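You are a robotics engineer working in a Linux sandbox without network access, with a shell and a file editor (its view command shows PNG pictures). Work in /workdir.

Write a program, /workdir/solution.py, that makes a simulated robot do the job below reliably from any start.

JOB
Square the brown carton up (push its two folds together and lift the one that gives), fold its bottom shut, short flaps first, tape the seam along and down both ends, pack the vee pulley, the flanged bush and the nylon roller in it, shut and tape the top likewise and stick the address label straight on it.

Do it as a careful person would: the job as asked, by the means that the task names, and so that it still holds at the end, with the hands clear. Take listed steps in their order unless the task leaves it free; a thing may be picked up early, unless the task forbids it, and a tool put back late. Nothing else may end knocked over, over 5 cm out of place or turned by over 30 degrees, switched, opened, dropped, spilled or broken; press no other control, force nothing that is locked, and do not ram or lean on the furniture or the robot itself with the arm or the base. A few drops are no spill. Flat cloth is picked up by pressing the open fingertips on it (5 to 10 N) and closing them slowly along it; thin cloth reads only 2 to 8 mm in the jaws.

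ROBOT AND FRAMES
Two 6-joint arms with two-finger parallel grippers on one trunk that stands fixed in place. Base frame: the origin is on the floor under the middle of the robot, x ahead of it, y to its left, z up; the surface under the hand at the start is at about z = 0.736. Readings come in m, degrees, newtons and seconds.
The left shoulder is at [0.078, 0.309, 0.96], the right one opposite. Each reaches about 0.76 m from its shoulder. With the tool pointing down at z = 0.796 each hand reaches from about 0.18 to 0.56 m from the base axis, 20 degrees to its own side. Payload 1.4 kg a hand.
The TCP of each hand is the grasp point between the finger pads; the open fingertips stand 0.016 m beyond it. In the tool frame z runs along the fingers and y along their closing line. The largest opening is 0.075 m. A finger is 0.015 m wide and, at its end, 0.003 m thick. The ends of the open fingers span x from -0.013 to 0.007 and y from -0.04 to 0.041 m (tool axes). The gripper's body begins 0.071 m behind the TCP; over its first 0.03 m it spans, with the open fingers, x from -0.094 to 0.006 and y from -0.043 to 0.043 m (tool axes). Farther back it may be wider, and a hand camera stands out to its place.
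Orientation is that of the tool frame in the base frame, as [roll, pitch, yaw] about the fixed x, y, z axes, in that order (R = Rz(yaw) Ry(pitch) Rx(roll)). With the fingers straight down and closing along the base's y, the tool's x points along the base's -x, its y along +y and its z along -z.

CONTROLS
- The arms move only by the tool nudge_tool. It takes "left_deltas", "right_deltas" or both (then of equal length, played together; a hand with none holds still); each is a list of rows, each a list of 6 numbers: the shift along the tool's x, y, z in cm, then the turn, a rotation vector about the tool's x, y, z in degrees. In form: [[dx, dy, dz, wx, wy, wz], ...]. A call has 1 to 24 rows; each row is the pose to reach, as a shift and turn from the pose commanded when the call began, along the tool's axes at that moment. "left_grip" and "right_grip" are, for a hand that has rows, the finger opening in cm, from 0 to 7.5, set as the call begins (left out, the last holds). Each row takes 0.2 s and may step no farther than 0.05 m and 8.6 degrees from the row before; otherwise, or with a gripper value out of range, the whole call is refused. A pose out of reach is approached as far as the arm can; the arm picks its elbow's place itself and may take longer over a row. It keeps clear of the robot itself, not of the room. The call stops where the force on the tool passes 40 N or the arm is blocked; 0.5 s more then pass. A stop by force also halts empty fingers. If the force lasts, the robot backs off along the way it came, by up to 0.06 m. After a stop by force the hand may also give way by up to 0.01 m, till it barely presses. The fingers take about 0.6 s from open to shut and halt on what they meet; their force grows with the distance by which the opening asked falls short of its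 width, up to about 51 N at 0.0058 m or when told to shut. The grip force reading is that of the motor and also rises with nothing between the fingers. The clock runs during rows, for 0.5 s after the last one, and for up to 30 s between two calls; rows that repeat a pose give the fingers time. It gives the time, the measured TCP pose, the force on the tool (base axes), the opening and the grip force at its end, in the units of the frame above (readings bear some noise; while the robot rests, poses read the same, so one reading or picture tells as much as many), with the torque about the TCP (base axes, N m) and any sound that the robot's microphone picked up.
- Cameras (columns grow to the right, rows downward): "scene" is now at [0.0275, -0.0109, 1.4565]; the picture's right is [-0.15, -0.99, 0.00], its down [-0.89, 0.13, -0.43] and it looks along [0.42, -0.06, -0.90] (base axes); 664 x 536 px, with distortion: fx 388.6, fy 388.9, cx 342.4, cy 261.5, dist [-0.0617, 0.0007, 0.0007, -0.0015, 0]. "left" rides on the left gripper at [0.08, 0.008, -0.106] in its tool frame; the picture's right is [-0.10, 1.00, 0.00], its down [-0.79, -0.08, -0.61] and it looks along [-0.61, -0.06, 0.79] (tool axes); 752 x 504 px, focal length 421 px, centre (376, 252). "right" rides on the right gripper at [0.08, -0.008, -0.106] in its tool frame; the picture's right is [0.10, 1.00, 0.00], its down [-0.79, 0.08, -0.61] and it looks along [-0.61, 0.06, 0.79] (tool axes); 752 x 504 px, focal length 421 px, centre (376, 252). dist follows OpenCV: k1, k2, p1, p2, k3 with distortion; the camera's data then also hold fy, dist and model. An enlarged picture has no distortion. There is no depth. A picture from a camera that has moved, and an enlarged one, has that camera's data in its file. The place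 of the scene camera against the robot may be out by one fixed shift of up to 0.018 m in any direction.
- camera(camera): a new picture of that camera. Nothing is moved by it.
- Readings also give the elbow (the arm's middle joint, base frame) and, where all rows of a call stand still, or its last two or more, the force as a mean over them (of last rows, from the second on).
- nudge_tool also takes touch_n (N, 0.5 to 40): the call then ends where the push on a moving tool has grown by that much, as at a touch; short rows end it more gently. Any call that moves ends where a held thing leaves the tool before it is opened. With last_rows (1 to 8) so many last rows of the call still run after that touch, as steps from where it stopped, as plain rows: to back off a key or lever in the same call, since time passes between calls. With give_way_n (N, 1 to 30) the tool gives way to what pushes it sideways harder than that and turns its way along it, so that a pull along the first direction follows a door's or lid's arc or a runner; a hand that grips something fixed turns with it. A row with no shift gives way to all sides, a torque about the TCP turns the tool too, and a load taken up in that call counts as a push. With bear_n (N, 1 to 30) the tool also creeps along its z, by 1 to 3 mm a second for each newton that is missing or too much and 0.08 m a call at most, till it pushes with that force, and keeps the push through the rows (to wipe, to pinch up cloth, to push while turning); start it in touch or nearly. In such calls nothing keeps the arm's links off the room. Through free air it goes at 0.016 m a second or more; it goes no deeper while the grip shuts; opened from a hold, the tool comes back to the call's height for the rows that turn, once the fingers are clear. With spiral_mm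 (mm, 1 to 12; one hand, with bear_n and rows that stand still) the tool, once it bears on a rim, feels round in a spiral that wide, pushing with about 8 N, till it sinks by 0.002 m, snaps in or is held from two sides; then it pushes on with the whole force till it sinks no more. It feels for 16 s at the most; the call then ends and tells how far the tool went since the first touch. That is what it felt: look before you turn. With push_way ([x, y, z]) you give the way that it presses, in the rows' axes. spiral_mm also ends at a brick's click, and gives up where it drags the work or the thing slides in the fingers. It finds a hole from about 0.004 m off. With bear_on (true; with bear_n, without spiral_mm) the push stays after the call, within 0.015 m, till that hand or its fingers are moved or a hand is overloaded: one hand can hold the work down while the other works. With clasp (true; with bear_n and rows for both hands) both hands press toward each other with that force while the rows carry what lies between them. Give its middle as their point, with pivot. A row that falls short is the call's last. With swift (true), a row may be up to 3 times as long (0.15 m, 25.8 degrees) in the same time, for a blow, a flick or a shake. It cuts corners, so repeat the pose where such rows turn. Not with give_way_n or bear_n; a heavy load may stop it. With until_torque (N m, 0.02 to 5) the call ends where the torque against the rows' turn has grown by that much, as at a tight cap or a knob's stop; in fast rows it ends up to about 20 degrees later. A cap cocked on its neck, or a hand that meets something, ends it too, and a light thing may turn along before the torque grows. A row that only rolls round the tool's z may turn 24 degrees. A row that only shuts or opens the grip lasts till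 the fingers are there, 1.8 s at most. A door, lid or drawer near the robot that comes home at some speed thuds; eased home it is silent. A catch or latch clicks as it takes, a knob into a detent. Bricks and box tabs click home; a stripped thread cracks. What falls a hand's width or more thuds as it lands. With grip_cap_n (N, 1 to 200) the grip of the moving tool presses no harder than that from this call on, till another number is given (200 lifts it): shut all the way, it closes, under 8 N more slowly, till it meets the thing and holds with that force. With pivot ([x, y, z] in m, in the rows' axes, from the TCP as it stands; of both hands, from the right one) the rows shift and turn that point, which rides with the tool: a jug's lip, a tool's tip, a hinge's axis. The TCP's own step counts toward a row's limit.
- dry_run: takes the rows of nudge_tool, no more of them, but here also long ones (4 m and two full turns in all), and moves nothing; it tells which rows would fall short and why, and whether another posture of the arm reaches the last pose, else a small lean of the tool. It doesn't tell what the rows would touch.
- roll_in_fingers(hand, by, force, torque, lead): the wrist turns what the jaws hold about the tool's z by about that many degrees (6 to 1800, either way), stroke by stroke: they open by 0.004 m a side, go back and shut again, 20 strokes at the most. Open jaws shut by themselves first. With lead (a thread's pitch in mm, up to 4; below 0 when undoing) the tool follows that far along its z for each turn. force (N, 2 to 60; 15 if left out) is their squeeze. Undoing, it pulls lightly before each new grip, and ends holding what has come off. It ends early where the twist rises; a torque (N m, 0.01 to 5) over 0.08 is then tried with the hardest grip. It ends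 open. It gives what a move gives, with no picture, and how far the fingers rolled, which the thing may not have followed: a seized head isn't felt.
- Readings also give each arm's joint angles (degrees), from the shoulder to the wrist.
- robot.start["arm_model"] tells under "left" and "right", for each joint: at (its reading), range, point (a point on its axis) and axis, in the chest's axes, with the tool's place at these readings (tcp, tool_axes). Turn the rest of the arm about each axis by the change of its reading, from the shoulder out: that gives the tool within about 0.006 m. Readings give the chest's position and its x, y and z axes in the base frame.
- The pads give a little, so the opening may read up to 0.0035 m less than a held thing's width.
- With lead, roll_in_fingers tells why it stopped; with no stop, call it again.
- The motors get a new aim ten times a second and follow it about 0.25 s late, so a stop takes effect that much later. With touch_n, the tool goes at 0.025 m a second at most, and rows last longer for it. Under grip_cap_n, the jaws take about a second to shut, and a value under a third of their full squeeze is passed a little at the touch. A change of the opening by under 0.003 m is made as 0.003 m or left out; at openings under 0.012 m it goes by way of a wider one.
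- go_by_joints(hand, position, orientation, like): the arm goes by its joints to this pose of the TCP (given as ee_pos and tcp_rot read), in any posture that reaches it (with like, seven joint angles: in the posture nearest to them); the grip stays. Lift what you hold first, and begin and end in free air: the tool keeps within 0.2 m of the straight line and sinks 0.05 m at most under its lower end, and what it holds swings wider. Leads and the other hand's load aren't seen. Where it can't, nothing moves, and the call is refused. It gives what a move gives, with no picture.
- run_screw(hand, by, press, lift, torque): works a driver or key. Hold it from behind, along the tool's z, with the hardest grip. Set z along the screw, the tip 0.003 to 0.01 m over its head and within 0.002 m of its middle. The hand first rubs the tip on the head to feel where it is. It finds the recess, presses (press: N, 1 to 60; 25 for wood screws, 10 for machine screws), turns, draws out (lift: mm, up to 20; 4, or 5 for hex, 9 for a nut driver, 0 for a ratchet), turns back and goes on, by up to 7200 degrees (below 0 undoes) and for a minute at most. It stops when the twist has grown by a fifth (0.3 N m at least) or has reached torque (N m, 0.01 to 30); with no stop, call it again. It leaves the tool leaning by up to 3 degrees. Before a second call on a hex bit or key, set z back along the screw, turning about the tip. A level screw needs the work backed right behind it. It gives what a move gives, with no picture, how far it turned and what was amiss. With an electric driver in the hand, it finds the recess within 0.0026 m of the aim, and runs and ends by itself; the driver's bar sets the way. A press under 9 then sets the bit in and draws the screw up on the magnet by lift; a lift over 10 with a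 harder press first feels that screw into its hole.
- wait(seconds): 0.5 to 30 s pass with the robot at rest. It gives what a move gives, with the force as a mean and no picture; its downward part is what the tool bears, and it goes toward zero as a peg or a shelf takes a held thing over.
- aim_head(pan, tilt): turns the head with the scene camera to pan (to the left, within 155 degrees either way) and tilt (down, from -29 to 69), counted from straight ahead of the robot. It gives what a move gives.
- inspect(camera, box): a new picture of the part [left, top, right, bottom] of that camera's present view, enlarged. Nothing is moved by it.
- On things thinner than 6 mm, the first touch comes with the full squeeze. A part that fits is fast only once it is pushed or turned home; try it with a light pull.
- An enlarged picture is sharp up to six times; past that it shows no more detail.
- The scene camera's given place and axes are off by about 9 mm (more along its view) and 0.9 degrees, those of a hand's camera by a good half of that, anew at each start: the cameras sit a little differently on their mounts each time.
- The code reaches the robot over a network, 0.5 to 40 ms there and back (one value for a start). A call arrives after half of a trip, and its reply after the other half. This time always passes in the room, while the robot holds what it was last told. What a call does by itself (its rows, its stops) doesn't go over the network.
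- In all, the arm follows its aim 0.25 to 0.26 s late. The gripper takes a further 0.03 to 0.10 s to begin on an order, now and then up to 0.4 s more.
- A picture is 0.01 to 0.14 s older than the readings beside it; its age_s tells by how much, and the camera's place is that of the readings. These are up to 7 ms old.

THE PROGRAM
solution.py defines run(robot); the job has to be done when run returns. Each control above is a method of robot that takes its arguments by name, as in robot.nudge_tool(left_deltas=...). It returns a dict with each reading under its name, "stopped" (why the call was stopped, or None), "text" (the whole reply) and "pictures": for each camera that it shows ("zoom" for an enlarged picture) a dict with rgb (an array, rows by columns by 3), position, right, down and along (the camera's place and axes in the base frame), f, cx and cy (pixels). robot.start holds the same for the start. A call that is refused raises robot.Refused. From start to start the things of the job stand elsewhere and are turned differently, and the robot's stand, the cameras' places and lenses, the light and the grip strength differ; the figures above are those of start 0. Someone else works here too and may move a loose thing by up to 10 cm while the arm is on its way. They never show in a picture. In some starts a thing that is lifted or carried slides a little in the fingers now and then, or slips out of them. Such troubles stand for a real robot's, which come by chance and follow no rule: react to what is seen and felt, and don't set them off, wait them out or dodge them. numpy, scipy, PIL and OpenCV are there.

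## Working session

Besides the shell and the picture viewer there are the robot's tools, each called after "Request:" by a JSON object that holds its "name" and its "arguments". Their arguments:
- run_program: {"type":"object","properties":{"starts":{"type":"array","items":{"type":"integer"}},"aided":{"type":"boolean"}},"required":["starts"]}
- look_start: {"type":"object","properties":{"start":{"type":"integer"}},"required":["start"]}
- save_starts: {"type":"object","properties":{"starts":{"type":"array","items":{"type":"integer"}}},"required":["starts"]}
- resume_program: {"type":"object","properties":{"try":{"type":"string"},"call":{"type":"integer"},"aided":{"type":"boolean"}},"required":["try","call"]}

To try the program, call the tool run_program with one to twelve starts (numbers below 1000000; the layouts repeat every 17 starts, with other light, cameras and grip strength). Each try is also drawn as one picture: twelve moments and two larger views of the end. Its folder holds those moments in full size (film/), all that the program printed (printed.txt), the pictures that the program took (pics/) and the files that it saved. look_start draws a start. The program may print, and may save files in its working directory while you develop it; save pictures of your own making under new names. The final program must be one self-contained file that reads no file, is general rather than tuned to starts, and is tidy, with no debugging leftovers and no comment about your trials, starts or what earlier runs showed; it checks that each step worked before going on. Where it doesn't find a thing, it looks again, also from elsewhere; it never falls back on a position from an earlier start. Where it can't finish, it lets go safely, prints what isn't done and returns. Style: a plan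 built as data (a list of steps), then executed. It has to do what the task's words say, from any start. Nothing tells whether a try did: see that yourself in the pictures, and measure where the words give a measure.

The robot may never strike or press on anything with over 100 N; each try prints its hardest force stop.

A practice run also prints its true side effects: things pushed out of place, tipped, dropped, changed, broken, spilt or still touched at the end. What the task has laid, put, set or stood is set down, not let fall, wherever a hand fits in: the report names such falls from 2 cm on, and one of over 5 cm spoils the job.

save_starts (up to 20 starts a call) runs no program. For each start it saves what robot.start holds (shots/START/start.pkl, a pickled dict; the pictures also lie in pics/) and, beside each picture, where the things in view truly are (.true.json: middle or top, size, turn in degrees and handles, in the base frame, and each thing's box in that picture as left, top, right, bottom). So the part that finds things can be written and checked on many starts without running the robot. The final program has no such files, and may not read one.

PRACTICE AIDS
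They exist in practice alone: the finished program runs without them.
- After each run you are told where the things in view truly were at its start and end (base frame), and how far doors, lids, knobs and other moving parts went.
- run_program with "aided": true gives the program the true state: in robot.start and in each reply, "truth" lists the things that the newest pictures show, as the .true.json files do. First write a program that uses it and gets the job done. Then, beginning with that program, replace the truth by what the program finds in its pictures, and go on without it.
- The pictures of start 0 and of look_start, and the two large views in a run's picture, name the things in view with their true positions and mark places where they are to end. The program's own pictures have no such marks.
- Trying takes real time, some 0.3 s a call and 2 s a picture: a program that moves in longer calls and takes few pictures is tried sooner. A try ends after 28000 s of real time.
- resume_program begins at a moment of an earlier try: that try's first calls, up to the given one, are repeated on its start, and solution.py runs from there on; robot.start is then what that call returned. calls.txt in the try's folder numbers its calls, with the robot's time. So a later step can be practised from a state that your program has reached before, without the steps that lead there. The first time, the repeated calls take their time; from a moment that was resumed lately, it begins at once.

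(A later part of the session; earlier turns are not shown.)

View /workdir/my/a.png

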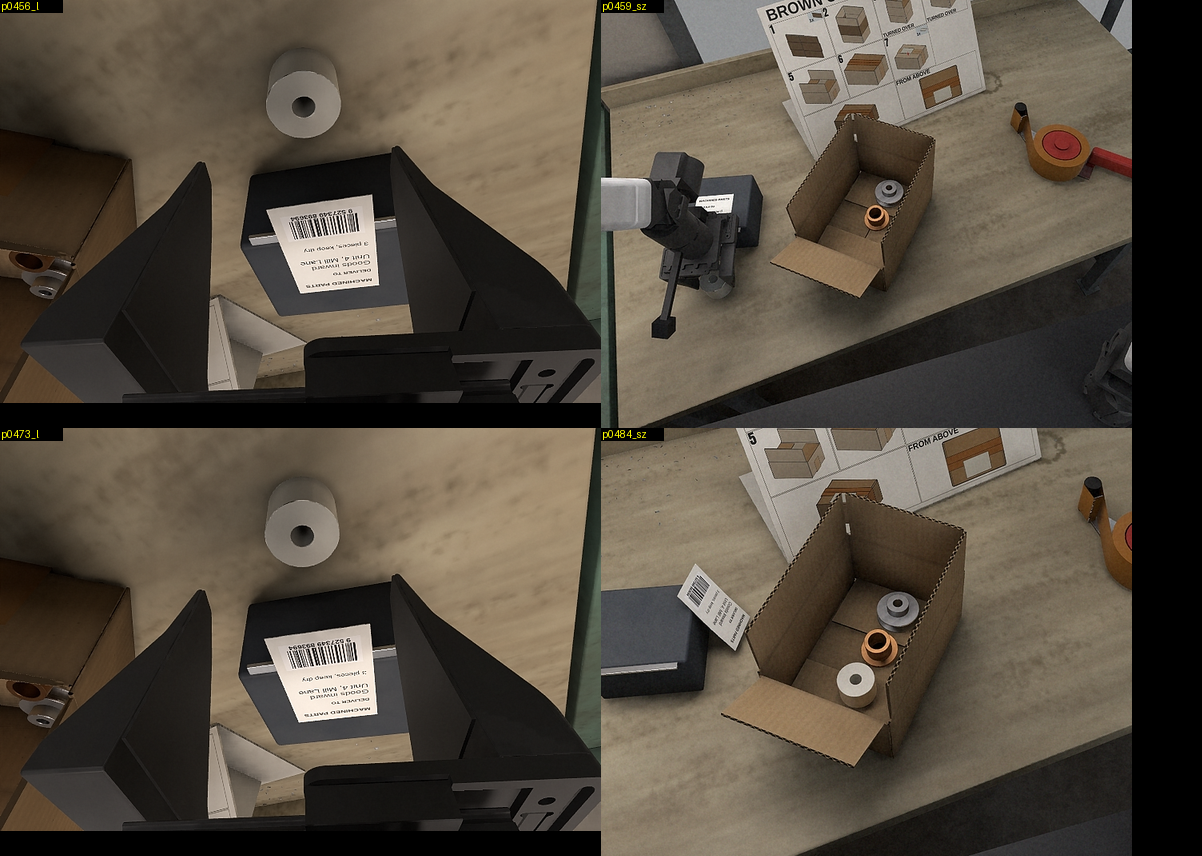

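```bash
cd /workdir && wc -l src/*.py && cat src/kin.py src/motion.py
```

```text
   124 src/cam.py
   175 src/eyes.py
   186 src/flaps.py
   189 src/flat.py
   186 src/job.py
   392 src/kin.py
    99 src/label.py
   217 src/motion.py
   123 src/pack.py
    60 src/plan.py
   106 src/survey.py
   198 src/tape.py
   183 src/things.py
   102 src/turn.py
  2340 total
import copy
import re

import cv2
import numpy as np
from scipy.optimize import least_squares, minimize
from scipy.sparse.csgraph import dijkstra
from scipy.spatial.transform import Rotation as Rot

# ---------------------------------------------------------------- geometry

EX, EY, UP = np.eye(3)
EZ = UP
TCP, TIP = np.zeros(3), np.array([0.002, 0.0, 0.014])
CUBE = np.array([[x, y, z] for x in (-1, 1) for y in (-1, 1) for z in (-1, 1)])
RING = np.array([[np.cos(a), np.sin(a), 0] for a in np.arange(24) * np.pi / 12])


def unit(v):
    v = np.asarray(v, float)
    return v / np.linalg.norm(v)


def cos(deg):
    return np.cos(np.radians(deg))


def sin(deg):
    return np.sin(np.radians(deg))


def heading(deg):
    return np.array([cos(deg), sin(deg), 0.0])


def azimuth(v):
    return np.degrees(np.arctan2(v[1], v[0]))


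def wrap(deg, period=360):
    return (deg + period / 2) % period - period / 2


def cross(a, b):
    return a[..., [1, 2, 0]] * b[..., [2, 0, 1]] - a[..., [2, 0, 1]] * b[..., [1, 2, 0]]


def turn(axis, deg):
    """Rotation matrix about an axis."""
    x, y, z = unit(axis)
    K = np.array([[0, -z, y], [z, 0, -x], [-y, x, 0]])
    return np.eye(3) + sin(deg) * K + (1 - cos(deg)) * K @ K


def rotvec(R):
    return Rot.from_matrix(R).as_rotvec()


def tilted(degrees):
    """Rotation matrix for a rotation vector in degrees."""
    return Rot.from_rotvec(np.radians(degrees)).as_matrix()


def frame(z, x):
    """Axes with the third along z and the first as near to x as can be."""
    z = unit(z)
    x = unit(np.asarray(x, float) - z * np.dot(x, z))
    return np.column_stack([x, cross(z, x), z])


def blend(a, b, t):
    """The pose that lies the share t of the way from pose a to pose b."""
    return a[0] + t * (b[0] - a[0]), Rot.from_rotvec(t * rotvec(b[1] @ a[1].T)).as_matrix() @ a[1]


def apart(a, b):
    """Distance (m) and angle (degrees) between two poses."""
    return np.linalg.norm(a[0] - b[0]), np.degrees(np.arccos(np.clip((np.sum(a[1] * b[1]) - 1) / 2, -1, 1)))


class Obstacles:
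    """A set of rounded boxes: (centre, axes, half sizes, radius)."""

    def __init__(self, boxes):
        self.centre, self.axes, self.half, self.radius = (np.array(part, float) for part in zip(*boxes))

    def gaps(self, points):
        """The distance from each point to each box."""
        x, y, z = (np.abs(points @ axis - np.sum(self.centre.T * axis, axis=0)) - half for axis, half in zip(self.axes.T, self.half.T))
        outside = np.sqrt(np.maximum(x, 0) ** 2 + np.maximum(y, 0) ** 2 + np.maximum(z, 0) ** 2)
        return outside + np.minimum(np.maximum(np.maximum(x, y), z), 0) - self.radius

    def distance(self, points):
        """For each point, the distance to the nearest box and the way away from it."""
        gaps = self.gaps(points)
        near = gaps.argmin(axis=1)
        local = np.einsum("pi,pij->pj", points - self.centre[near], self.axes[near])
        over = np.abs(local) - self.half[near]
        outside = np.linalg.norm(np.maximum(over, 0), axis=1, keepdims=True)
        way = np.where(outside > 0, np.maximum(over, 0) / np.maximum(outside, 1e-9), np.eye(3)[over.argmax(axis=1)])
        return gaps.min(axis=1), np.einsum("pij,pj->pi", self.axes[near], way * np.sign(local))


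def box(centre, axes, half, radius=0.0):
    return centre, axes, half, radius


def ball(centre, radius):
    return centre, np.eye(3), np.zeros(3), radius


def block(low, high):
    return box(np.add(low, high) / 2, np.eye(3), np.subtract(high, low) / 2)


def corners(centre, axes, half, radius=0.0):
    return centre + (CUBE * np.add(half, radius)) @ axes.T


def drum(foot, radius, height):
    """Points round both ends of an upright cylinder."""
    return foot + np.vstack([radius * RING, radius * RING + height * UP])


# ---------------------------------------------------------------- the arm


class Arm:
    """Kinematics and shape of one arm, from the model that the robot gives."""

    LIVE = [0, 1, 3, 4, 5, 6]
    STRETCHED = 20
    UPRIGHT = np.array([0.0, 0, 90, 90, 90, 0])
    LEVERS = np.array([1.0, 1, 0.9, 0.5, 0.5, 0.3])
    FRICTION = np.array([0.2, 0.6, 0.4, 0.5, 0.45, 0.4])
    STIFFNESS = np.array([80.0, 80, 80, 10, 10, 10])

    def __init__(self, model, chest):
        self.at, self.range, point, axis = (np.array(model[key], float)[self.LIVE] for key in ("at", "range", "point", "axis"))
        self.range[2, 0] = self.STRETCHED
        tool = Rot.from_matrix(np.array(model["tool_axes"]).T).as_matrix()
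        self._set(np.array(model["tcp"]) + chest, tool, point + chest, np.array([unit(a) for a in axis]))
        self._set(*self.chain(self.UPRIGHT)[:4])
        self.at = self.UPRIGHT

    def _set(self, tcp, tool, point, axis):
        self.tcp, self.tool, self.point, self.axis = tcp, tool, point, axis
        self.K = np.array([[[0, -z, y], [z, 0, -x], [-y, x, 0]] for x, y, z in axis])
        self.KK = self.K @ self.K

    def bent(self, offsets, tilts):
        """This arm with its joints' zeros and axes off by so many degrees."""
        arm = copy.copy(self)
        arm.at = self.at - offsets
        arm._set(self.tcp, self.tool, self.point, np.array([unit(a) for a in self.axis + np.radians(tilts)]))
        return arm

    def chain(self, q):
        """Tool place and axes, the joints' points and axes, and how each link has turned."""
        a = np.radians(np.asarray(q) - self.at)[:, None, None]
        steps = np.eye(3) + np.sin(a) * self.K + (1 - np.cos(a)) * self.KK
        R, t = np.eye(3), np.zeros(3)
        points, axes, turns = np.empty((6, 3)), np.empty((6, 3)), np.empty((6, 3, 3))
        for i in range(6):
            points[i], axes[i] = R @ self.point[i] + t, R @ self.axis[i]
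            turns[i] = R = R @ steps[i]
            t = points[i] - R @ self.point[i]
        return R @ self.tcp + t, R @ self.tool, points, axes, turns

    def fk(self, q):
        return self.chain(q)[:2]

    def jac(self, q):
        p, R, points, axes, _ = self.chain(q)
        return p, R, np.vstack([cross(axes, p - points).T, axes.T])

    def ik(self, p, R, q, margin=1.5):
        """Joint angles near q for a tool pose, and what they miss it by (m)."""
        lo, hi = self.range[:, 0] + margin, self.range[:, 1] - margin
        q = np.clip(q, lo, hi)
        for _ in range(40):
            p0, R0, J = self.jac(q)
            e = np.r_[p - p0, 0.1 * rotvec(R @ R0.T)]
            miss = np.linalg.norm(e)
            if miss < 1e-5:
                break
            J[3:] *= 0.1
            pull = J.T @ e
            J[:, ((q <= lo) & (pull < 0)) | ((q >= hi) & (pull > 0))] = 0
            step = np.degrees(np.linalg.solve(J.T @ J + (1e-6 + 0.05 * miss ** 2) * np.eye(6), J.T @ e))
            new = np.clip(q + step * min(1, 20 / max(np.abs(step).max(), 1e-9)), lo, hi)
            if np.abs(new - q).max() < 1e-3:
                break
            q = new
        return q, miss

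    def beside(self, q, shift):
        """Joint angles near q that shift the tool."""
        p, R = self.fk(q)
        return self.ik(p + shift, R, q)[0]

    def shape(self, gap, load=(), tips=True):
        """Balls that cover the arm and its load: the link of each, its place on the link, its radius."""
        finger = [(0.0, 0.002, 0.010, 0.005), (-0.004, 0.003, -0.006, 0.008)] if tips else []
        finger += [(-0.022, 0.002, -0.016, 0.009), (-0.004, 0.008, -0.028, 0.012), (-0.04, 0.006, -0.034, 0.012),
                   (-0.006, 0.023, -0.052, 0.013), (-0.04, 0.023, -0.052, 0.013), (-0.078, 0.006, -0.056, 0.013)]
        tool = [(x, s * (gap / 2 + y), z, r) for x, y, z, r in finger for s in (1, -1)]
        tool += [(x, y, -0.072, 0.016) for x in (-0.009, -0.044, -0.079) for y in (-0.03, 0, 0.03)]
        tool += [(-0.044, 0, z, 0.033) for z in (-0.105, -0.135, -0.166)]
        tool += [(0.088, 0, -0.114, 0.019), (0.055, 0, -0.117, 0.01), (0.02, 0, -0.12, 0.01)] + list(load)
        balls = [(5, self.tcp + self.tool @ b[:3], b[3]) for b in tool]
        shoulder, elbow, wrist = self.point[1:4]
        balls += [(3, wrist + [x, 0, -0.074], 0.036) for x in (0.035, 0.07)] + [(3, wrist, 0.046)]
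        balls += [(2, wrist - [x, 0, 0], r) for x, r in ((0.05, 0.036), (0.1, 0.036), (0.15, 0.042), (0.2, 0.055), (0.245, 0.07))]
        balls += [(1, shoulder + (elbow - shoulder) * t, r) for t, r in ((0.5, 0.05), (0.75, 0.055), (1.0, 0.065))]
        link, place, radius = (np.array(part) for part in zip(*balls))
        return link, place - self.point[link], radius

    def cover(self, chain, shape):
        link, place, _ = shape
        return chain[2][link] + np.einsum("bij,bj->bi", chain[4][link], place)

    def sweep(self, Q, shape):
        return np.array([self.cover(self.chain(q), shape) for q in Q])


class Router:
    """Finds a way through free air between two postures, on a road map of random postures."""

    def __init__(self, arm, shape, boxes, start, end, margin):
        self.arm, self.shape, self.obstacles = arm, shape, Obstacles(boxes)
        self.start, self.end, self.margin = start, end, margin
        self.anchors = arm.sweep([start, end], shape)
        self.slack = self.obstacles.gaps(self.anchors) - shape[2][:, None] - 0.002

    def free(self, Q):
        """Which postures keep the margin; near the two ends, less of it is asked."""
        centres = self.arm.sweep(Q, self.shape)
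        need = self.margin
        for anchor, slack in zip(self.anchors, self.slack):
            need = np.minimum(need, slack + 0.2 * np.linalg.norm(centres - anchor, axis=2, keepdims=True))
        return (self.obstacles.gaps(centres) - self.shape[2][:, None] >= need).all(axis=(1, 2))

    def postures(self, random, count):
        lo, hi = (self.arm.range + Planner.JOINT_ROOM[:, None] * [1, -1]).T
        near = []
        for q in (self.start, self.end):
            p, R = self.arm.fk(q)
            near += [self.arm.ik(p + far * way, R, q, 6)[0] for far in (0.05, 0.12) for way in (UP, -R[:, 2])]
        line = self.start + random.random((count, 1)) * (self.end - self.start)
        line += random.random((count, 1)) ** 2 * (Arm.UPRIGHT - line) * [0, 1, 0.7, 0.3, 0.5, 0]
        Q = np.vstack([near, np.clip(line + random.normal(size=(count, 6)) * 25 * random.random((count, 1)), lo, hi)])
        return np.vstack([self.start, self.end, Q[self.free(Q)]])

    def joined(self, a, b):
        return self.free(np.linspace(a, b, 3 + int(np.linalg.norm((a - b) * Arm.LEVERS) / 2.5))[1:-1]).all()

    def solve(self):
        if self.joined(self.start, self.end):
            return [self.end]
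        Q = self.postures(np.random.default_rng(0), 120)
        cost, checked = np.linalg.norm((Q[:, None] - Q) * Arm.LEVERS, axis=2) + 3, set()
        for _ in range(400):
            before, path = dijkstra(cost, indices=1, return_predecessors=True)[1], [0]
            if before[0] < 0:
                break
            while path[-1] != 1:
                path.append(before[path[-1]])
            for a, b in zip(path, path[1:]):
                if (a, b) not in checked and not self.joined(Q[a], Q[b]):
                    cost[a, b] = cost[b, a] = np.inf
                    break
                checked.add((a, b))
            else:
                return list(Q[path[1:]])
        return None


class Goal:
    """A wish for one moment of a motion.

    The tool's point `local` is to lie at `point`. Each entry of `along` and
    `across` is (tool vector, room vector, weight in mm a degree): the two are
    to be parallel, or square to each other. The point pushes with `force`.
    """

    def __init__(self, point, along=(), across=(), local=TIP, weight=3.0, force=(0, 0, 0)):
        self.point, self.along, self.across = point, list(along), list(across)
        self.local, self.weight, self.force = np.asarray(local, float), weight, np.asarray(force, float)


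def oriented(R, weight):
    """Entries of Goal.along that ask for the tool axes R."""
    return [(axis, R @ axis, weight * 0.7) for axis in np.eye(3)]


class Planner:
    """Finds joint angles for a list of goals by least squares."""

    MARGIN = 0.008
    JOINT_ROOM = np.array([6, 6, 8, 7, 9, 5])

    def __init__(self, arm, shape, goals, boxes, smooth=0.03, margin=MARGIN):
        self.arm, self.shape, self.goals, self.smooth, self.margin = arm, shape, goals, smooth, margin
        self.obstacles = Obstacles(boxes)

    def terms(self, q, goal):
        """Misses (mm) at one goal, and how they change with each joint (per degree)."""
        chain = p, R, points, axes, _ = self.arm.chain(q)
        mm, at = np.radians(1000), p + R @ goal.local
        misses, rows = [1000 * goal.weight * (at - goal.point)], [mm * goal.weight * cross(axes, at - points).T]
        for own, way, weight in goal.along:
            misses.append(np.degrees(weight) * (R @ own - way))
            rows.append(weight * cross(axes, R @ own).T)
        for own, way, weight in goal.across:
            misses.append([np.degrees(weight) * (R @ own) @ way])
            rows.append([weight * cross(axes, R @ own) @ way])
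        centres = self.arm.cover(chain, self.shape)
        dist, away = self.obstacles.distance(centres)
        depth = self.shape[2] + self.margin - dist
        hit = depth > 0
        if hit.any():
            moves = np.einsum("bji,bi->bj", cross(axes, centres[hit, None] - points), away[hit])
            misses.append(1500 * depth[hit])
            rows.append(-1.5 * mm * moves * (np.arange(6) <= self.shape[0][hit, None]))
        beyond = q - np.clip(q, self.arm.range[:, 0] + self.JOINT_ROOM, self.arm.range[:, 1] - self.JOINT_ROOM)
        return np.concatenate(misses + [4 * beyond]), np.vstack(rows + [4 * np.diag(beyond != 0)])

    def system(self, Q, which):
        n = len(Q)
        D = np.kron(np.diff(np.eye(n), axis=0), np.eye(6)) * self.smooth
        H = D.T @ D
        g = H @ Q.ravel()
        cost = g @ Q.ravel()
        for i, k in enumerate(which):
            r, J = self.terms(Q[i], self.goals[k])
            H[6 * i:6 * i + 6, 6 * i:6 * i + 6] += J.T @ J
            g[6 * i:6 * i + 6] += J.T @ r
            cost += r @ r
        return cost, H, g

    def refine(self, Q, which=None, rounds=60):
        which = range(len(Q)) if which is None else which
        Q, damping = np.array(Q, float), 0.3
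        cost, H, g = self.system(Q, which)
        for _ in range(rounds):
            step = np.linalg.solve(H + damping * np.eye(len(g)), -g).reshape(Q.shape)
            trial = np.clip(Q + step, self.arm.range[:, 0] + 2, self.arm.range[:, 1] - 2)
            got = self.system(trial, which)
            if got[0] < cost:
                done = cost - got[0] < 1e-4 * cost + 1e-3 and damping < 0.01
                Q, (cost, H, g), damping = trial, got, damping / 4
                if done:
                    break
            else:
                damping = damping * 6 + 1e-4
                if damping > 1e4:
                    break
        return Q, cost

    def solve(self, seed=None):
        """Best joint angles for all goals, from the seed or else from several postures that face the middle goal."""
        n = len(self.goals)
        if seed is None:
            first = n // 2
            facing = azimuth(self.goals[first].point - self.arm.point[0]) * self.arm.axis[0][2]
            seeds = [[facing, 20, 110, 10, 90, roll] for roll in (0, 80, -80)]
        else:
            first, seeds = 0, [seed]
        tried, best = [], None
        for q in seeds:
            Q = np.zeros((n, 6))
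            Q[first] = self.refine([q], [first])[0][0]
            if any(np.abs(Q[first] - other).max() < 5 for other in tried):
                continue
            tried.append(Q[first].copy())
            for k in list(range(first + 1, n)) + list(range(first - 1, -1, -1)):
                Q[k] = self.refine([Q[k - 1 if k > first else k + 1]], [k], 15)[0][0]
            got = self.refine(Q)
            if best is None or got[1] < best[1]:
                best = got
        return best

    def faults(self, Q):
        """At each goal: the miss of its point and the deepest reach into an obstacle (m), and the miss of its attitude (degrees)."""
        faults = []
        for q, goal in zip(Q, self.goals):
            chain = p, R, *_ = self.arm.chain(q)
            depth = (self.shape[2] - self.obstacles.distance(self.arm.cover(chain, self.shape))[0]).max()
            askew = np.degrees(np.arccos(min([1] + [R @ own @ way for own, way, _ in goal.along])))
            faults.append([np.linalg.norm(p + R @ goal.local - goal.point), depth, askew])
        return np.transpose(faults)
# ---------------------------------------------------------------- moving

OPEN = 0.075
STAND = block([-0.2, -0.43, 0], [0.173, 0.43, 0.91])


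class Failed(Exception):
    """A step did not work out."""


def legs(ways, first, last=None):
    """A part of each hand's way."""
    return {hand: way[first:last] for hand, way in ways.items()}


def first_that_works(attempt, choices, trouble):
    for choice in choices:
        try:
            return attempt(*choice)
        except Failed:
            continue
    raise Failed(trouble)


class Hand:
    """One arm's readings and what it was last told.

    `stated` is the arm as the robot believes it to be, `arm` as the cameras show it to be.
    """

    def __init__(self, name, start):
        self.name = name
        self.side = 1 if name == "left" else -1
        self.arm = self.stated = Arm(start["arm_model"][name], np.array(start["chest position"]))
        self.read(start)
        self.aim, self.lead, self.opening = self.q, np.zeros(6), self.gap
        self.carry()

    def carry(self, name=None, load=(), weight=0.0, at=TCP):
        """Note what the hand holds: balls that cover it and where its weight acts, in the tool's axes."""
        self.holds, self.load, self.burden, self.lay_down = name, list(load), (weight * UP, at), None

    def read(self, reply):
        self.q = np.array(reply[self.name + "_joint angles"], float)[Arm.LIVE]
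        self.force = np.array(reply[self.name + "_ft_force"], float)
        self.gap = float(reply[self.name + "_finger_gap"])

    def within(self, q):
        return np.clip(q, *(self.arm.range + [2.5, -2.5]).T)

    def rows(self, track):
        """Rows for nudge_tool that take the aim along the track; each joint is led on by what its friction holds it back."""
        start = last = self.stated.fk(self.aim + self.lead)
        rows = []
        for q in track:
            wanted = np.clip(self.lead + q - self.aim, -Arm.FRICTION, Arm.FRICTION)
            for share in (1, 0.5, 0.25, 0):
                lead = self.lead + share * (wanted - self.lead)
                pose = self.stated.fk(q + lead)
                if np.all(np.array(apart(last, pose)) < [0.049, 8.4]):
                    break
            self.aim, self.lead, last = q, lead, pose
            rows.append(np.r_[100 * start[1].T @ (pose[0] - start[0]), np.degrees(rotvec(start[1].T @ pose[1]))].tolist())
        return rows

    def place(self, local=TIP):
        p, R = self.arm.fk(self.q)
        return p + R @ local

    def lags(self, limits=(0.035, 9)):
        return np.any(np.array(apart(self.arm.fk(self.pushing(self.q, *self.burden)), self.arm.fk(self.aim))) > limits)

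    def pushing(self, q, force, local=TIP):
        """The aim at which the soft joints stand at q while the tool's point pushes with that force."""
        p, R, points, axes, _ = self.arm.chain(q)
        return q + np.degrees(cross(axes, p + R @ local - points) @ force / Arm.STIFFNESS)

    def balls(self, q=None, room=0.015):
        shape = self.arm.shape(self.opening, self.load)
        centres = self.arm.cover(self.arm.chain(self.q if q is None else q), shape)
        return [ball(c, r + room) for c, r in zip(centres, shape[2])]


class Rig:
    """Both arms, moved by joint angles."""

    def __init__(self, robot):
        self.robot = robot
        self.left, self.right = self.hands = Hand("left", robot.start), Hand("right", robot.start)
        self.heard = ""

    def other(self, hand):
        return self.right if hand is self.left else self.left

    def note(self, reply):
        self.left.read(reply)
        self.right.read(reply)
        self.heard = str(reply.get("heard") or self.heard)
        return reply

    def wait(self, seconds):
        self.note(self.robot.wait(seconds=seconds))

    def play(self, tracks, grips=None, **options):
        """Send equally long lists of joint angles, one entry a row."""
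        for first in range(0, len(next(iter(tracks.values()))), 24):
            args, told = dict(options), {hand: (hand.aim, hand.lead, hand.opening) for hand in tracks}
            for hand, track in tracks.items():
                args[hand.name + "_deltas"] = hand.rows(track[first:first + 24])
                if grips and hand in grips and first == 0:
                    hand.opening = grips[hand]
                    args[hand.name + "_grip"] = 100 * grips[hand]
            try:
                reply = self.note(self.robot.nudge_tool(**args))
            except self.robot.Refused:
                for hand in tracks:
                    hand.aim, hand.lead, hand.opening = told[hand]
                raise
            short = [h for h in tracks if any(key.startswith(h.name + " hand out of reach") for key in reply)]
            for hand in self.hands if reply["stopped"] else short:
                self.settle(hand)
            slid = re.search(r"row (\d+).*left the tool", reply["stopped"] or "")
            if slid and not any(hand.holds for hand in tracks):
                return self.follow(legs(tracks, first + int(slid.group(1)) - 1), step=0.015)
            if reply["stopped"] or short:
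                raise Failed("an arm was stopped" if reply["stopped"] else "an arm fell short")

    def settle(self, hand):
        """Make the arm's present pose its aim."""
        hand.aim, hand.lead = hand.within(hand.q), np.zeros(6)
        p, R = hand.stated.fk(hand.aim)
        try:
            self.note(self.robot.go_by_joints(hand=hand.name, position=p.tolist(), like=np.insert(hand.aim, 2, 0).tolist(),
                                              orientation=Rot.from_matrix(R).as_euler("xyz", degrees=True).tolist()))
        except self.robot.Refused:
            pass

    def tracks(self, ways, step, swing):
        """Cut lists of joint angles into rows of at most so many metres and degrees; the hands keep in step."""
        legs = max(len(way) for way in ways.values())
        ways = {h: [h.aim] + [h.within(way[min(i, len(way) - 1)]) for i in range(legs)] for h, way in ways.items()}
        tracks = {h: [] for h in ways}
        for i in range(legs):
            n, excess = 1, 1.0
            while True:
                n = int(np.ceil(n * excess))
                part = {h: np.linspace(way[i], way[i + 1], n + 1) for h, way in ways.items()}
                poses = [[h.arm.fk(q) for q in qs] for h, qs in part.items()]
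                excess = max(max(d / step, a / swing) for ps in poses for d, a in map(apart, ps, ps[1:]))
                if excess <= 1:
                    break
            for h in ways:
                tracks[h] += list(part[h][1:])
        return tracks

    def follow(self, ways, step=0.03, swing=7.0, grips=None, rest=0, **options):
        """Go through lists of joint angles, then stand still for `rest` rows."""
        self.play({h: track + track[-1:] * rest for h, track in self.tracks(ways, step, swing).items()}, grips, **options)

    def grip(self, hand, gap, **options):
        self.play({hand: [hand.aim]}, {hand: gap}, **options)

    def plan(self, hand, goals, boxes, gap=None, seed=None, tips=False, within=180, **options):
        """Aims for the joints at which the hand meets the goals, within so many degrees, and pushes with their forces."""
        planner = Planner(hand.arm, hand.arm.shape(hand.opening if gap is None else gap, hand.load, tips), goals, boxes, **options)
        Q = planner.solve(seed)[0]
        miss, depth, askew = planner.faults(Q)
        plan_note(hand, planner, Q, miss.max(), depth.max())  #D
        if miss.max() > 0.008 or depth.max() > 0.003 or np.any(askew > within):
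            raise Failed(f"the {hand.name} hand has no room or no reach")
        return np.array([hand.pushing(q, goal.force, goal.local) + hand.pushing(q, *hand.burden) - q for q, goal in zip(Q, goals)])

    def shifted(self, hand, *shifts):
        """Joint angles that take the hand from where it is by these shifts, keeping its attitude as far as it can."""
        p, R = hand.arm.fk(hand.q)
        goals = [Goal(p + shift, oriented(R, 0.5), local=TCP, weight=1.0) for shift in shifts]
        return [hand.pushing(q, *hand.burden) for q in Planner(hand.arm, hand.arm.shape(0), goals, [STAND]).solve(hand.q)[0]]

    def routes(self, targets, boxes, gaps):
        """Ways for the hands to go one after the other, in the order given."""
        at, ways = {h: h.q for h in (self.left, self.right)}, {}
        for hand, q in targets.items():
            other = self.other(hand)
            shape = hand.arm.shape(gaps.get(hand, hand.opening), hand.load)
            routers = (Router(hand.arm, shape, boxes + other.balls(at[other], 0.01), hand.q, q, margin) for margin in (0.03, 0.012))
            ways[hand] = next(filter(None, map(Router.solve, routers)), None)
            if ways[hand] is None:
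                return None
            at[hand] = q
        return ways

    def travel(self, targets, boxes, grips=None):
        """Take the hands through free air to the given joint angles; fingers shut on setting off and open on arriving."""
        closing = {h: gap for h, gap in (grips or {}).items() if gap < h.opening}
        opening = {h: gap for h, gap in (grips or {}).items() if gap > h.opening}
        ways = self.routes(targets, boxes, closing)
        if ways is None and len(targets) > 1:
            ways = self.routes(dict(reversed(targets.items())), boxes, closing)
        if ways is None:
            raise Failed("no free way for the arm")
        turns = [ways]
        if len(ways) > 1 and min(self.between(*qs) for qs in zip(*map(self.tracks(ways, 0.03, 8).get, (self.left, self.right)))) < 0.04:
            turns = [{hand: way} for hand, way in ways.items()]
        for moving in turns:
            self.follow(moving, step=0.04, swing=7.0, grips=closing)
        if any(hand.lags() for hand in targets):
            self.wait(1)
        for hand in filter(Hand.lags, targets):
            self.settle(hand)
            raise Failed("an arm has not arrived")
        if opening:
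            self.play({h: [h.aim] for h in opening}, opening)

    def between(self, left, right):
        """The room between the two arms at these postures."""
        centres, radii = (np.array(part) for part in list(zip(*self.right.balls(right, 0)))[::3])
        return (Obstacles(self.left.balls(left, 0)).gaps(centres).min(axis=1) - radii).min()
```

```bash
cd /workdir && cat src/things.py src/job.py
```

```text
# ---------------------------------------------------------------- the things

FRONT, RIGHT, BACK, LEFT = range(4)


class Carton:
    """The carton's place and state.

    Its axes run along the seam (u), across it (w) and toward the end that is
    being worked on (n). `skew` is the angle between the front and the left
    wall. `flaps` holds the angles of the four flaps at that end and of the
    four at the other: 0 is open, 90 shut.
    """

    LONG, SHORT, TALL, FLAP, BOARD = 0.21, 0.15, 0.096, 0.075, 0.0035
    FLAT = 2.0

    def __init__(self, centre, axes, skew=90.0, flaps=np.zeros(8)):
        self.centre, self.axes, self.skew, self.flaps = np.array(centre, float), axes, skew, np.array(flaps, float)
        self.u, self.w, self.n = axes.T
        self.rim = self.centre + self.TALL / 2 * self.n
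        self.across = self.u * cos(skew) + self.w * sin(skew)

    def but(self, **changes):
        return Carton(**{"centre": self.centre, "axes": self.axes, "skew": self.skew, "flaps": self.flaps, **changes})

    def moved(self, change):
        """The carton shifted along x and y and turned about the upright."""
        return self.but(centre=self.centre + [*change[:2], 0], axes=turn(UP, change[2]) @ self.axes)

    def skewed(self, skew):
        """The carton at another skew, with its front wall where it is."""
        return self.but(centre=self.centre + self.fold(-1) - self.but(skew=skew).fold(-1), skew=skew)

    def folded(self, angles):
        """The carton with the flaps that are named at these angles."""
        return self.but(flaps=[angles.get(index, angle) for index, angle in enumerate(self.flaps)])

    def other_end(self):
        """The same carton, described from its other end."""
        return self.but(axes=self.axes * [-1, 1, -1], skew=180 - self.skew, flaps=self.flaps[[4, 7, 6, 5, 0, 3, 2, 1]])

    def resting(self, height):
        return self.but(centre=self.centre + (height - np.vstack(self.hulls())[:, 2].min()) * UP)

    def wall(self, side):
        """A wall's middle, its inward normal and half its length."""
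        sign = 1 if side in (FRONT, LEFT) else -1
        if side in (FRONT, BACK):
            span, inward, length = self.SHORT * self.across, self.w, self.LONG
        else:
            span, inward, length = self.LONG * self.u, cross(self.across, self.n), self.SHORT
        return self.centre - sign * (span + self.BOARD * inward) / 2, sign * inward, length / 2

    def fold(self, sign):
        """The middle of the left (-1) or right (1) of the two edges along which the carton folds flat."""
        return self.centre + sign * (self.LONG * self.u + self.SHORT * self.across) / 2

    def flap(self, index, angle=None):
        """The middle of a flap's crease and the flap's axes: to its free edge, to its inside, along the crease."""
        middle, inward, _ = self.wall(index % 4)
        out = self.n if index < 4 else -self.n
        angle = self.flaps[index] if angle is None else angle
        axes = [out * cos(angle) + inward * sin(angle), inward * cos(angle) - out * sin(angle), cross(out, inward)]
        return middle + out * (self.TALL / 2 - 0.004 * (index % 2)), np.transpose(axes)

    def boxes(self):
        out = []
        for side in range(4):
            middle, _, half = self.wall(side)
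            out.append(box(middle, self.flap(side, 0)[1], [self.TALL / 2, self.BOARD / 2, half]))
            for hinge, axes in (self.flap(side), self.flap(side + 4)):
                out.append(box(hinge + self.FLAP / 2 * axes[:, 0], axes, [self.FLAP / 2, self.BOARD / 2, half]))
        return out

    def hulls(self):
        panels = [corners(*panel) for panel in self.boxes()]
        return [np.vstack(panels[::3])] + panels[1::3] + panels[2::3]


class Thing:
    """A rigid thing with its own origin and axes. Where it stands on the table, its origin lies on the table."""

    def __init__(self, foot, axes=np.eye(3)):
        self.foot, self.axes = np.array(foot, float), axes

    def at(self, points):
        return self.foot + np.asarray(points) @ self.axes.T

    def placed(self, foot, axes=np.eye(3)):
        thing = copy.copy(self)
        thing.foot, thing.axes = np.array(foot, float), axes
        return thing

    def moved(self, change):
        """The thing shifted along x and y and, if there is a third number, turned by it."""
        return self.placed(self.foot + [*change[:2], 0], turn(UP, sum(change[2:])) @ self.axes)


class Leaflet(Thing):
    """The leaflet on its stand; x runs back from the middle of its lower edge."""

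    def hulls(self):
        return [self.at([[x, y, z] for x, z in ((0, 0), (0.15, 0.265)) for y in (-0.21, 0.21)])]

    def boxes(self):
        board = box(self.at([0.075, 0, 0.132]), self.axes @ turn(EY, 29.5), [0.004, 0.21, 0.155])
        return [board, box(self.at([0.15, 0, 0.08]), self.axes, [0.05, 0.21, 0.08])]


class Label(Thing):
    """The address label on its feeder; x runs from the label's free end into the feeder."""

    LENGTH, WIDTH, HEIGHT = 0.1, 0.062, 0.075

    def sheet(self):
        return box(self.at(self.HEIGHT * UP), self.axes, [self.LENGTH / 2, self.WIDTH / 2, 0])

    def feeder(self):
        return box(self.at([0.033, 0, self.HEIGHT / 2]), self.axes, [0.059, 0.06, self.HEIGHT / 2])

    def hulls(self):
        return [corners(*self.sheet())]

    def boxes(self):
        return [self.sheet(), self.feeder()]


class Part(Thing):
    """One of the things to pack: a stack of (radius, top), the radius of its bore and its colour.

    It is gripped `hold` above its foot by a hand that leans back by `lean`, as its place in the carton asks.
    """

    PADS = np.array([-0.003, 0, 0.006])

    def __init__(self, stack, bore, colour, hold, lean):
        super().__init__(np.zeros(3))
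        self.stack, self.colour, self.hold, self.lean = stack, colour, hold, lean
        self.radius, self.height = stack[0][0], stack[-1][1]
        body = next((radius, top) for radius, top in stack if top > hold)
        self.width, self.circles = 2 * body[0], [body, (bore, self.height)]

    def hulls(self):
        return [self.at(drum(0, radius, top)) for radius, top in self.stack]

    def boxes(self):
        return [box(self.at(self.height / 2 * UP), self.axes, [0.3 * self.radius, 0.3 * self.radius, 0], 0.7 * self.radius)]

    def spotted(self, view, colours, near, reach):
        """The likeliest place of the part within reach of a point that is level with its foot, and how likely it is, up to 1."""
        chart = Chart(near[2], 0.001, *(near[:2, None] + [reach + 0.03, -reach - 0.03]))
        circles = [roundness(view.sample(chart.points + top * UP, colours.light), radius / chart.step) for radius, top in self.circles]
        coloured = blur(view.sample(chart.points + self.height * UP, getattr(colours, self.colour).astype(np.float32)), 10)
        _, score, _, at = cv2.minMaxLoc((np.mean(circles, axis=0) + np.min(circles, axis=0)) / 2 * np.minimum(3 * coloured, 1))
        return self.placed(chart.point(at)), score


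PARTS = {
    "vee pulley": Part([(0.027, 0.018), (0.013, 0.028)], 0.0055, "grey", 0.014, 45),
    "flanged bush": Part([(0.023, 0.005), (0.016, 0.03)], 0.011, "brown", 0.021, 12),
    "nylon roller": Part([(0.022, 0.032)], 0.007, "grey", 0.021, 8),
}


class Gun(Thing):
    """The tape gun as it lies on its side; x runs to its nose."""

    GRIP = np.array([-0.05, -0.018, 0.023])
    ROLL = np.array([0.033, 0.010, 0.029])
    ROLLER = np.array([0.141, -0.050, 0.029])
    MASS = np.array([0.021, -0.005, 0.027])
    WEIGHT, ROLLER_RADIUS, HANDLE = 4.3, 0.012, 0.022
    BALLS = [(point, 0.032) for point in ROLL + 0.026 * RING[::4]] + [((x, -0.018, 0.029), 0.019) for x in (-0.08, -0.11, -0.14)]
    BALLS += [(ROLLER, 0.03), ((ROLL + 2 * ROLLER) / 3, 0.03)]

    def hulls(self):
        """Its red parts: the handle and the face of the hub."""
        handle = corners([-0.091, -0.018, 0.029], np.eye(3), [0.062, self.HANDLE / 2, 0.016])
        return [self.at(handle), self.at(self.ROLL + 0.024 * UP + 0.0375 * RING)]

    def boxes(self):
        return [ball(self.at(point), radius) for point, radius in self.BALLS]
# ---------------------------------------------------------------- what the robot knows

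LOOKOUTS = {"left": [(0.36, 0.08), (0.54, 0.08), (0.44, -0.12)], "right": [(0.36, -0.52), (0.5, -0.52), (0.44, -0.2)]}


def also_from_the_hands(see):
    """Where the head does not find a thing, let each parked hand look over its side of the table."""
    def look(job, *args, **options):
        def from_above(hand, spot):
            point = np.array([*spot, job.table])
            job.show(hand, point, 0.45 * UP - 0.14 * heading(azimuth(point - hand.arm.point[0])), over=18)
            try:
                return see(job, *args, hand=hand, **options)
            finally:
                job.park(hand)

        try:
            if globals().get("BLIND") and all(map(job.parked, job.rig.hands)): raise Failed("blind")  #D
            return see(job, *args, **options)
        except Failed as trouble:
            return first_that_works(from_above, [(h, spot) for h in job.rig.hands if job.parked(h) for spot in LOOKOUTS[h.name]], trouble)

    return look


class Job:
    """The robot, and the things on the table as they were last seen.

    `flat` and `upright` are the carton as it is to lie for squaring and to stand for all that follows.
    """

    PARKED = {"left": np.array([-25.0, -10, 100, 60, 90, 0]), "right": np.array([-50.0, -10, 100, 60, 90, 0])}

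    def __init__(self, robot):
        self.robot, self.rig = robot, Rig(robot)
        self.eyes = Eyes(self.rig)
        self.table, self.edge, self.drawings, self.things = 0.74, None, [], {}
        self.flat = self.upright = self.gun_home = None
        self.retrying = False

    @property
    def carton(self):
        return self.things["carton"]

    @carton.setter
    def carton(self, carton):
        self.things["carton"] = carton

    def room(self, *but, sunk=0.0):
        """Boxes for the table, the robot's stand, the neighbour's bench and all things but those named or held."""
        fixed = [block([-1, -2, 0], [2, 2, self.table - sunk]), STAND,
                 block([0, 0.38, 0], [2, 2, self.table + 0.07]), block([0.6, 0.38, 0], [2, 2, self.table + 0.3])]
        but += tuple(hand.holds for hand in self.rig.hands)
        return fixed + [b for name, thing in self.things.items() if name not in but for b in thing.boxes()]

    def inset(self, point):
        """How far a point lies inside the table's edge."""
        return cv2.pointPolygonTest(self.edge, (float(point[0]), float(point[1])), True)

    def parked(self, hand):
        return np.abs(hand.q - self.PARKED[hand.name]).max() < 5

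    def park(self, *hands):
        away = {hand: self.PARKED[hand.name] for hand in hands or self.rig.hands if not self.parked(hand)}
        if away:
            self.rig.travel(away, self.room())
            self.rig.wait(0.5)
        for hand in away:
            if not hand.holds and hand.lags((0.01, 4)):
                self.rig.settle(hand)

    def approach(self, ways, gap=None):
        """Bring the hands through free air to where their ways begin."""
        self.rig.travel({hand: way[0] for hand, way in ways.items()}, self.room(), None if gap is None else dict.fromkeys(ways, gap))

    def show(self, hand, point, offset, over=0):
        """Bring a hand's camera to about that offset from a point, which is to lie so many degrees over the picture's middle."""
        place, axes = self.eyes.mounts[hand]
        goal = Goal(point + offset, [(axes @ [0, -sin(over), cos(over)], -unit(offset), 1.0)], local=place)
        self.approach({hand: self.rig.plan(hand, [goal], self.room(), margin=0.03)})

    def back_off(self):
        """Ease off, let go of whatever is not being carried, put down what is, and clear the table."""
        rig = self.rig
        free = [hand for hand in rig.hands if not hand.holds or hand.gap < 0.01]
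        for hand in free:
            hand.carry()
        low = [hand for hand in rig.hands if hand.place()[2] < self.table + 0.27]
        if low:
            rig.follow({hand: rig.shifted(hand, 0 * UP) for hand in low}, step=0.015)
            rig.play({hand: [hand.aim] for hand in low}, {hand: min(OPEN, hand.gap + 0.02) for hand in free})
            out = {hand: -0.05 * hand.arm.fk(hand.q)[1][:, 2] * (hand in free) for hand in low}
            rig.follow({hand: rig.shifted(hand, out[hand] + 0.01 * UP, out[hand] + 0.08 * UP) for hand in low}, step=0.015)
        self.park(*free)
        for hand in rig.hands:
            if hand.holds:
                hand.lay_down()
        self.park()
        for hand in rig.hands:
            rig.settle(hand)

    def let_go(self, hands, gap=OPEN, rise=0.06):
        self.rig.play({hand: [hand.aim] for hand in hands}, dict.fromkeys(hands, gap))
        self.rig.follow({hand: self.rig.shifted(hand, 0.02 * UP, rise * UP) for hand in hands}, step=0.02)

    def accept(self, name, fit, thing, least=0.6):
        """Take a thing's new place if the picture bears it out."""
        agreement, shown = fit.agreement(thing)
        fit_note(self, name, fit, thing, agreement, shown)  #D
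        if agreement < least or shown < 0.25:
            raise Failed(f"the {name} is not to be seen")
        self.things[name] = thing
        return thing

    @also_from_the_hands
    def see_carton(self, *guesses, skew=True, flaps=(), judge=None, hand=None):
        """Find the carton, with its skew and the angles of its half shut long flaps and of those named.

        Between several guesses the outline decides, or else the judge.
        """
        guesses = guesses or [self.carton]
        flaps = list(flaps) + [side for side in (FRONT, BACK) if 15 < guesses[0].flaps[side] < 70]
        view, colours, arms = self.eyes.sight(guesses[0].centre, 0.62, hand)
        drawn = grown(view.outline(self.drawings), 5) & colours.brown
        fit = Fit((view, solid(colours.brown) & ~drawn, (colours.wood | ~arms & (colours.warmth < 0.06)) & ~drawn & (colours.light > -0.8)))

        def near(guess):
            def changed(x):
                moved = guess.moved(x[:3]).but(skew=max(Carton.FLAT, guess.skew + x[3]))
                return moved.folded(dict(zip(flaps, guess.flaps[flaps] + x[4:]))).resting(self.table)
            return fit.best(changed, [0.015, 0.015, 5, 8 * (skew and guess.flaps[::2].max() < 90)] + [10] * len(flaps))

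        def around(guess):
            found, shifts = near(guess), np.linspace(-0.1, 0.1, 7)
            if fit.agreement(found)[0] > 0.88:
                return found
            strewn = [guess.moved([x, y, yaw]) for x in shifts for y in shifts for yaw in range(-30, 31, 15)]
            return max([found, *map(near, sorted(strewn, key=fit.score)[-3:])], key=fit.score)

        best = max(map(around, guesses), key=(lambda carton: judge(carton, view, colours)) if judge else fit.score)
        return self.accept("carton", fit, best, 0.6 if judge else 0.75)

    @also_from_the_hands
    def see_gun(self, hand=None):
        """Find the gun by its red hub and handle."""
        middle = self.things["gun"].foot if "gun" in self.things else None
        view, colours, arms = self.eyes.sight(middle, 0.55, hand)
        chart = Chart(self.table + 0.045, 0.002, y=(0.25, -0.85))
        reds = [oblong(rim) for rim in chart.patches(grown(view.sample(chart.points, colours.red.astype(np.uint8)), 1))[:2]]
        if len(reds) < 2:
            raise Failed("the gun is not to be seen")
        hub, handle = (red[0] for red in sorted(reds, key=lambda red: red[2] / (red[3] + 1e-6)))
        axes = turn(UP, azimuth(hub - handle) - 12.5)
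        guess = Gun((hub - axes @ Gun.ROLL) * [1, 1, 0] + self.table * UP, axes)
        fit = Fit((view, colours.red, colours.wood | ~arms))
        return self.accept("gun", fit, fit.best(guess.moved, [0.008, 0.008, 4]))

    @also_from_the_hands
    def see_label(self, hand=None):
        """Find the label as a white sheet with the dark feeder round its far end."""
        middle = self.things["label"].at(Label.HEIGHT * UP) if "label" in self.things else None
        view, colours, arms = self.eyes.sight(middle, 0.35, hand)
        shown = ~arms & ~grown(view.outline(self.things["leaflet"].hulls()), 6)
        chart = Chart(self.table + Label.HEIGHT, 0.004, (0.8, 0.3), (0.3, -0.7))
        white, dark = (view.sample(chart.points, (mask & shown).astype(np.float32)) for mask in (colours.white, colours.light < -0.4))
        middle = chart.point(cv2.minMaxLoc(blur(white, 5) * blur(dark, 11))[3]) - Label.HEIGHT * UP
        fit = Fit((view, solid(colours.white & shown), shown))
        found = [fit.best(Label(middle, turn(UP, yaw)).moved, [0.01, 0.01, 10]) for yaw in (-40, 0, 40)]
        return self.accept("label", fit, max(found, key=fit.score), 0.7)

    @also_from_the_hands
    def see_part(self, name, hand=None):
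        """Find a part where it was, or else anywhere on the table."""
        known = [(self.things[name].foot, 0.14)] if name in self.things else []
        areas = known + [(np.array([0.47, y, self.table]), 0.28) for y in (0.05, -0.45)]
        return first_that_works(self.spot_part, [(name, *area, hand) for area in areas], f"the {name} is not to be seen")

    def spot_part(self, name, near, reach, hand):
        view, colours, _ = self.eyes.sight(near, 2.3 * reach, hand)
        part, score = PARTS[name].spotted(view, colours, near, reach)
        rival = max(other.spotted(view, colours, part.foot, 0.01)[1] for other in PARTS.values() if other is not PARTS[name])
        fit_note(self, name, None, part, score, rival)  #D
        if score < max(rival - 0.1, 0.4 if reach < 0.05 else 0.5):
            raise Failed(f"the {name} is not where it was")
        self.things[name] = part
        return part
```

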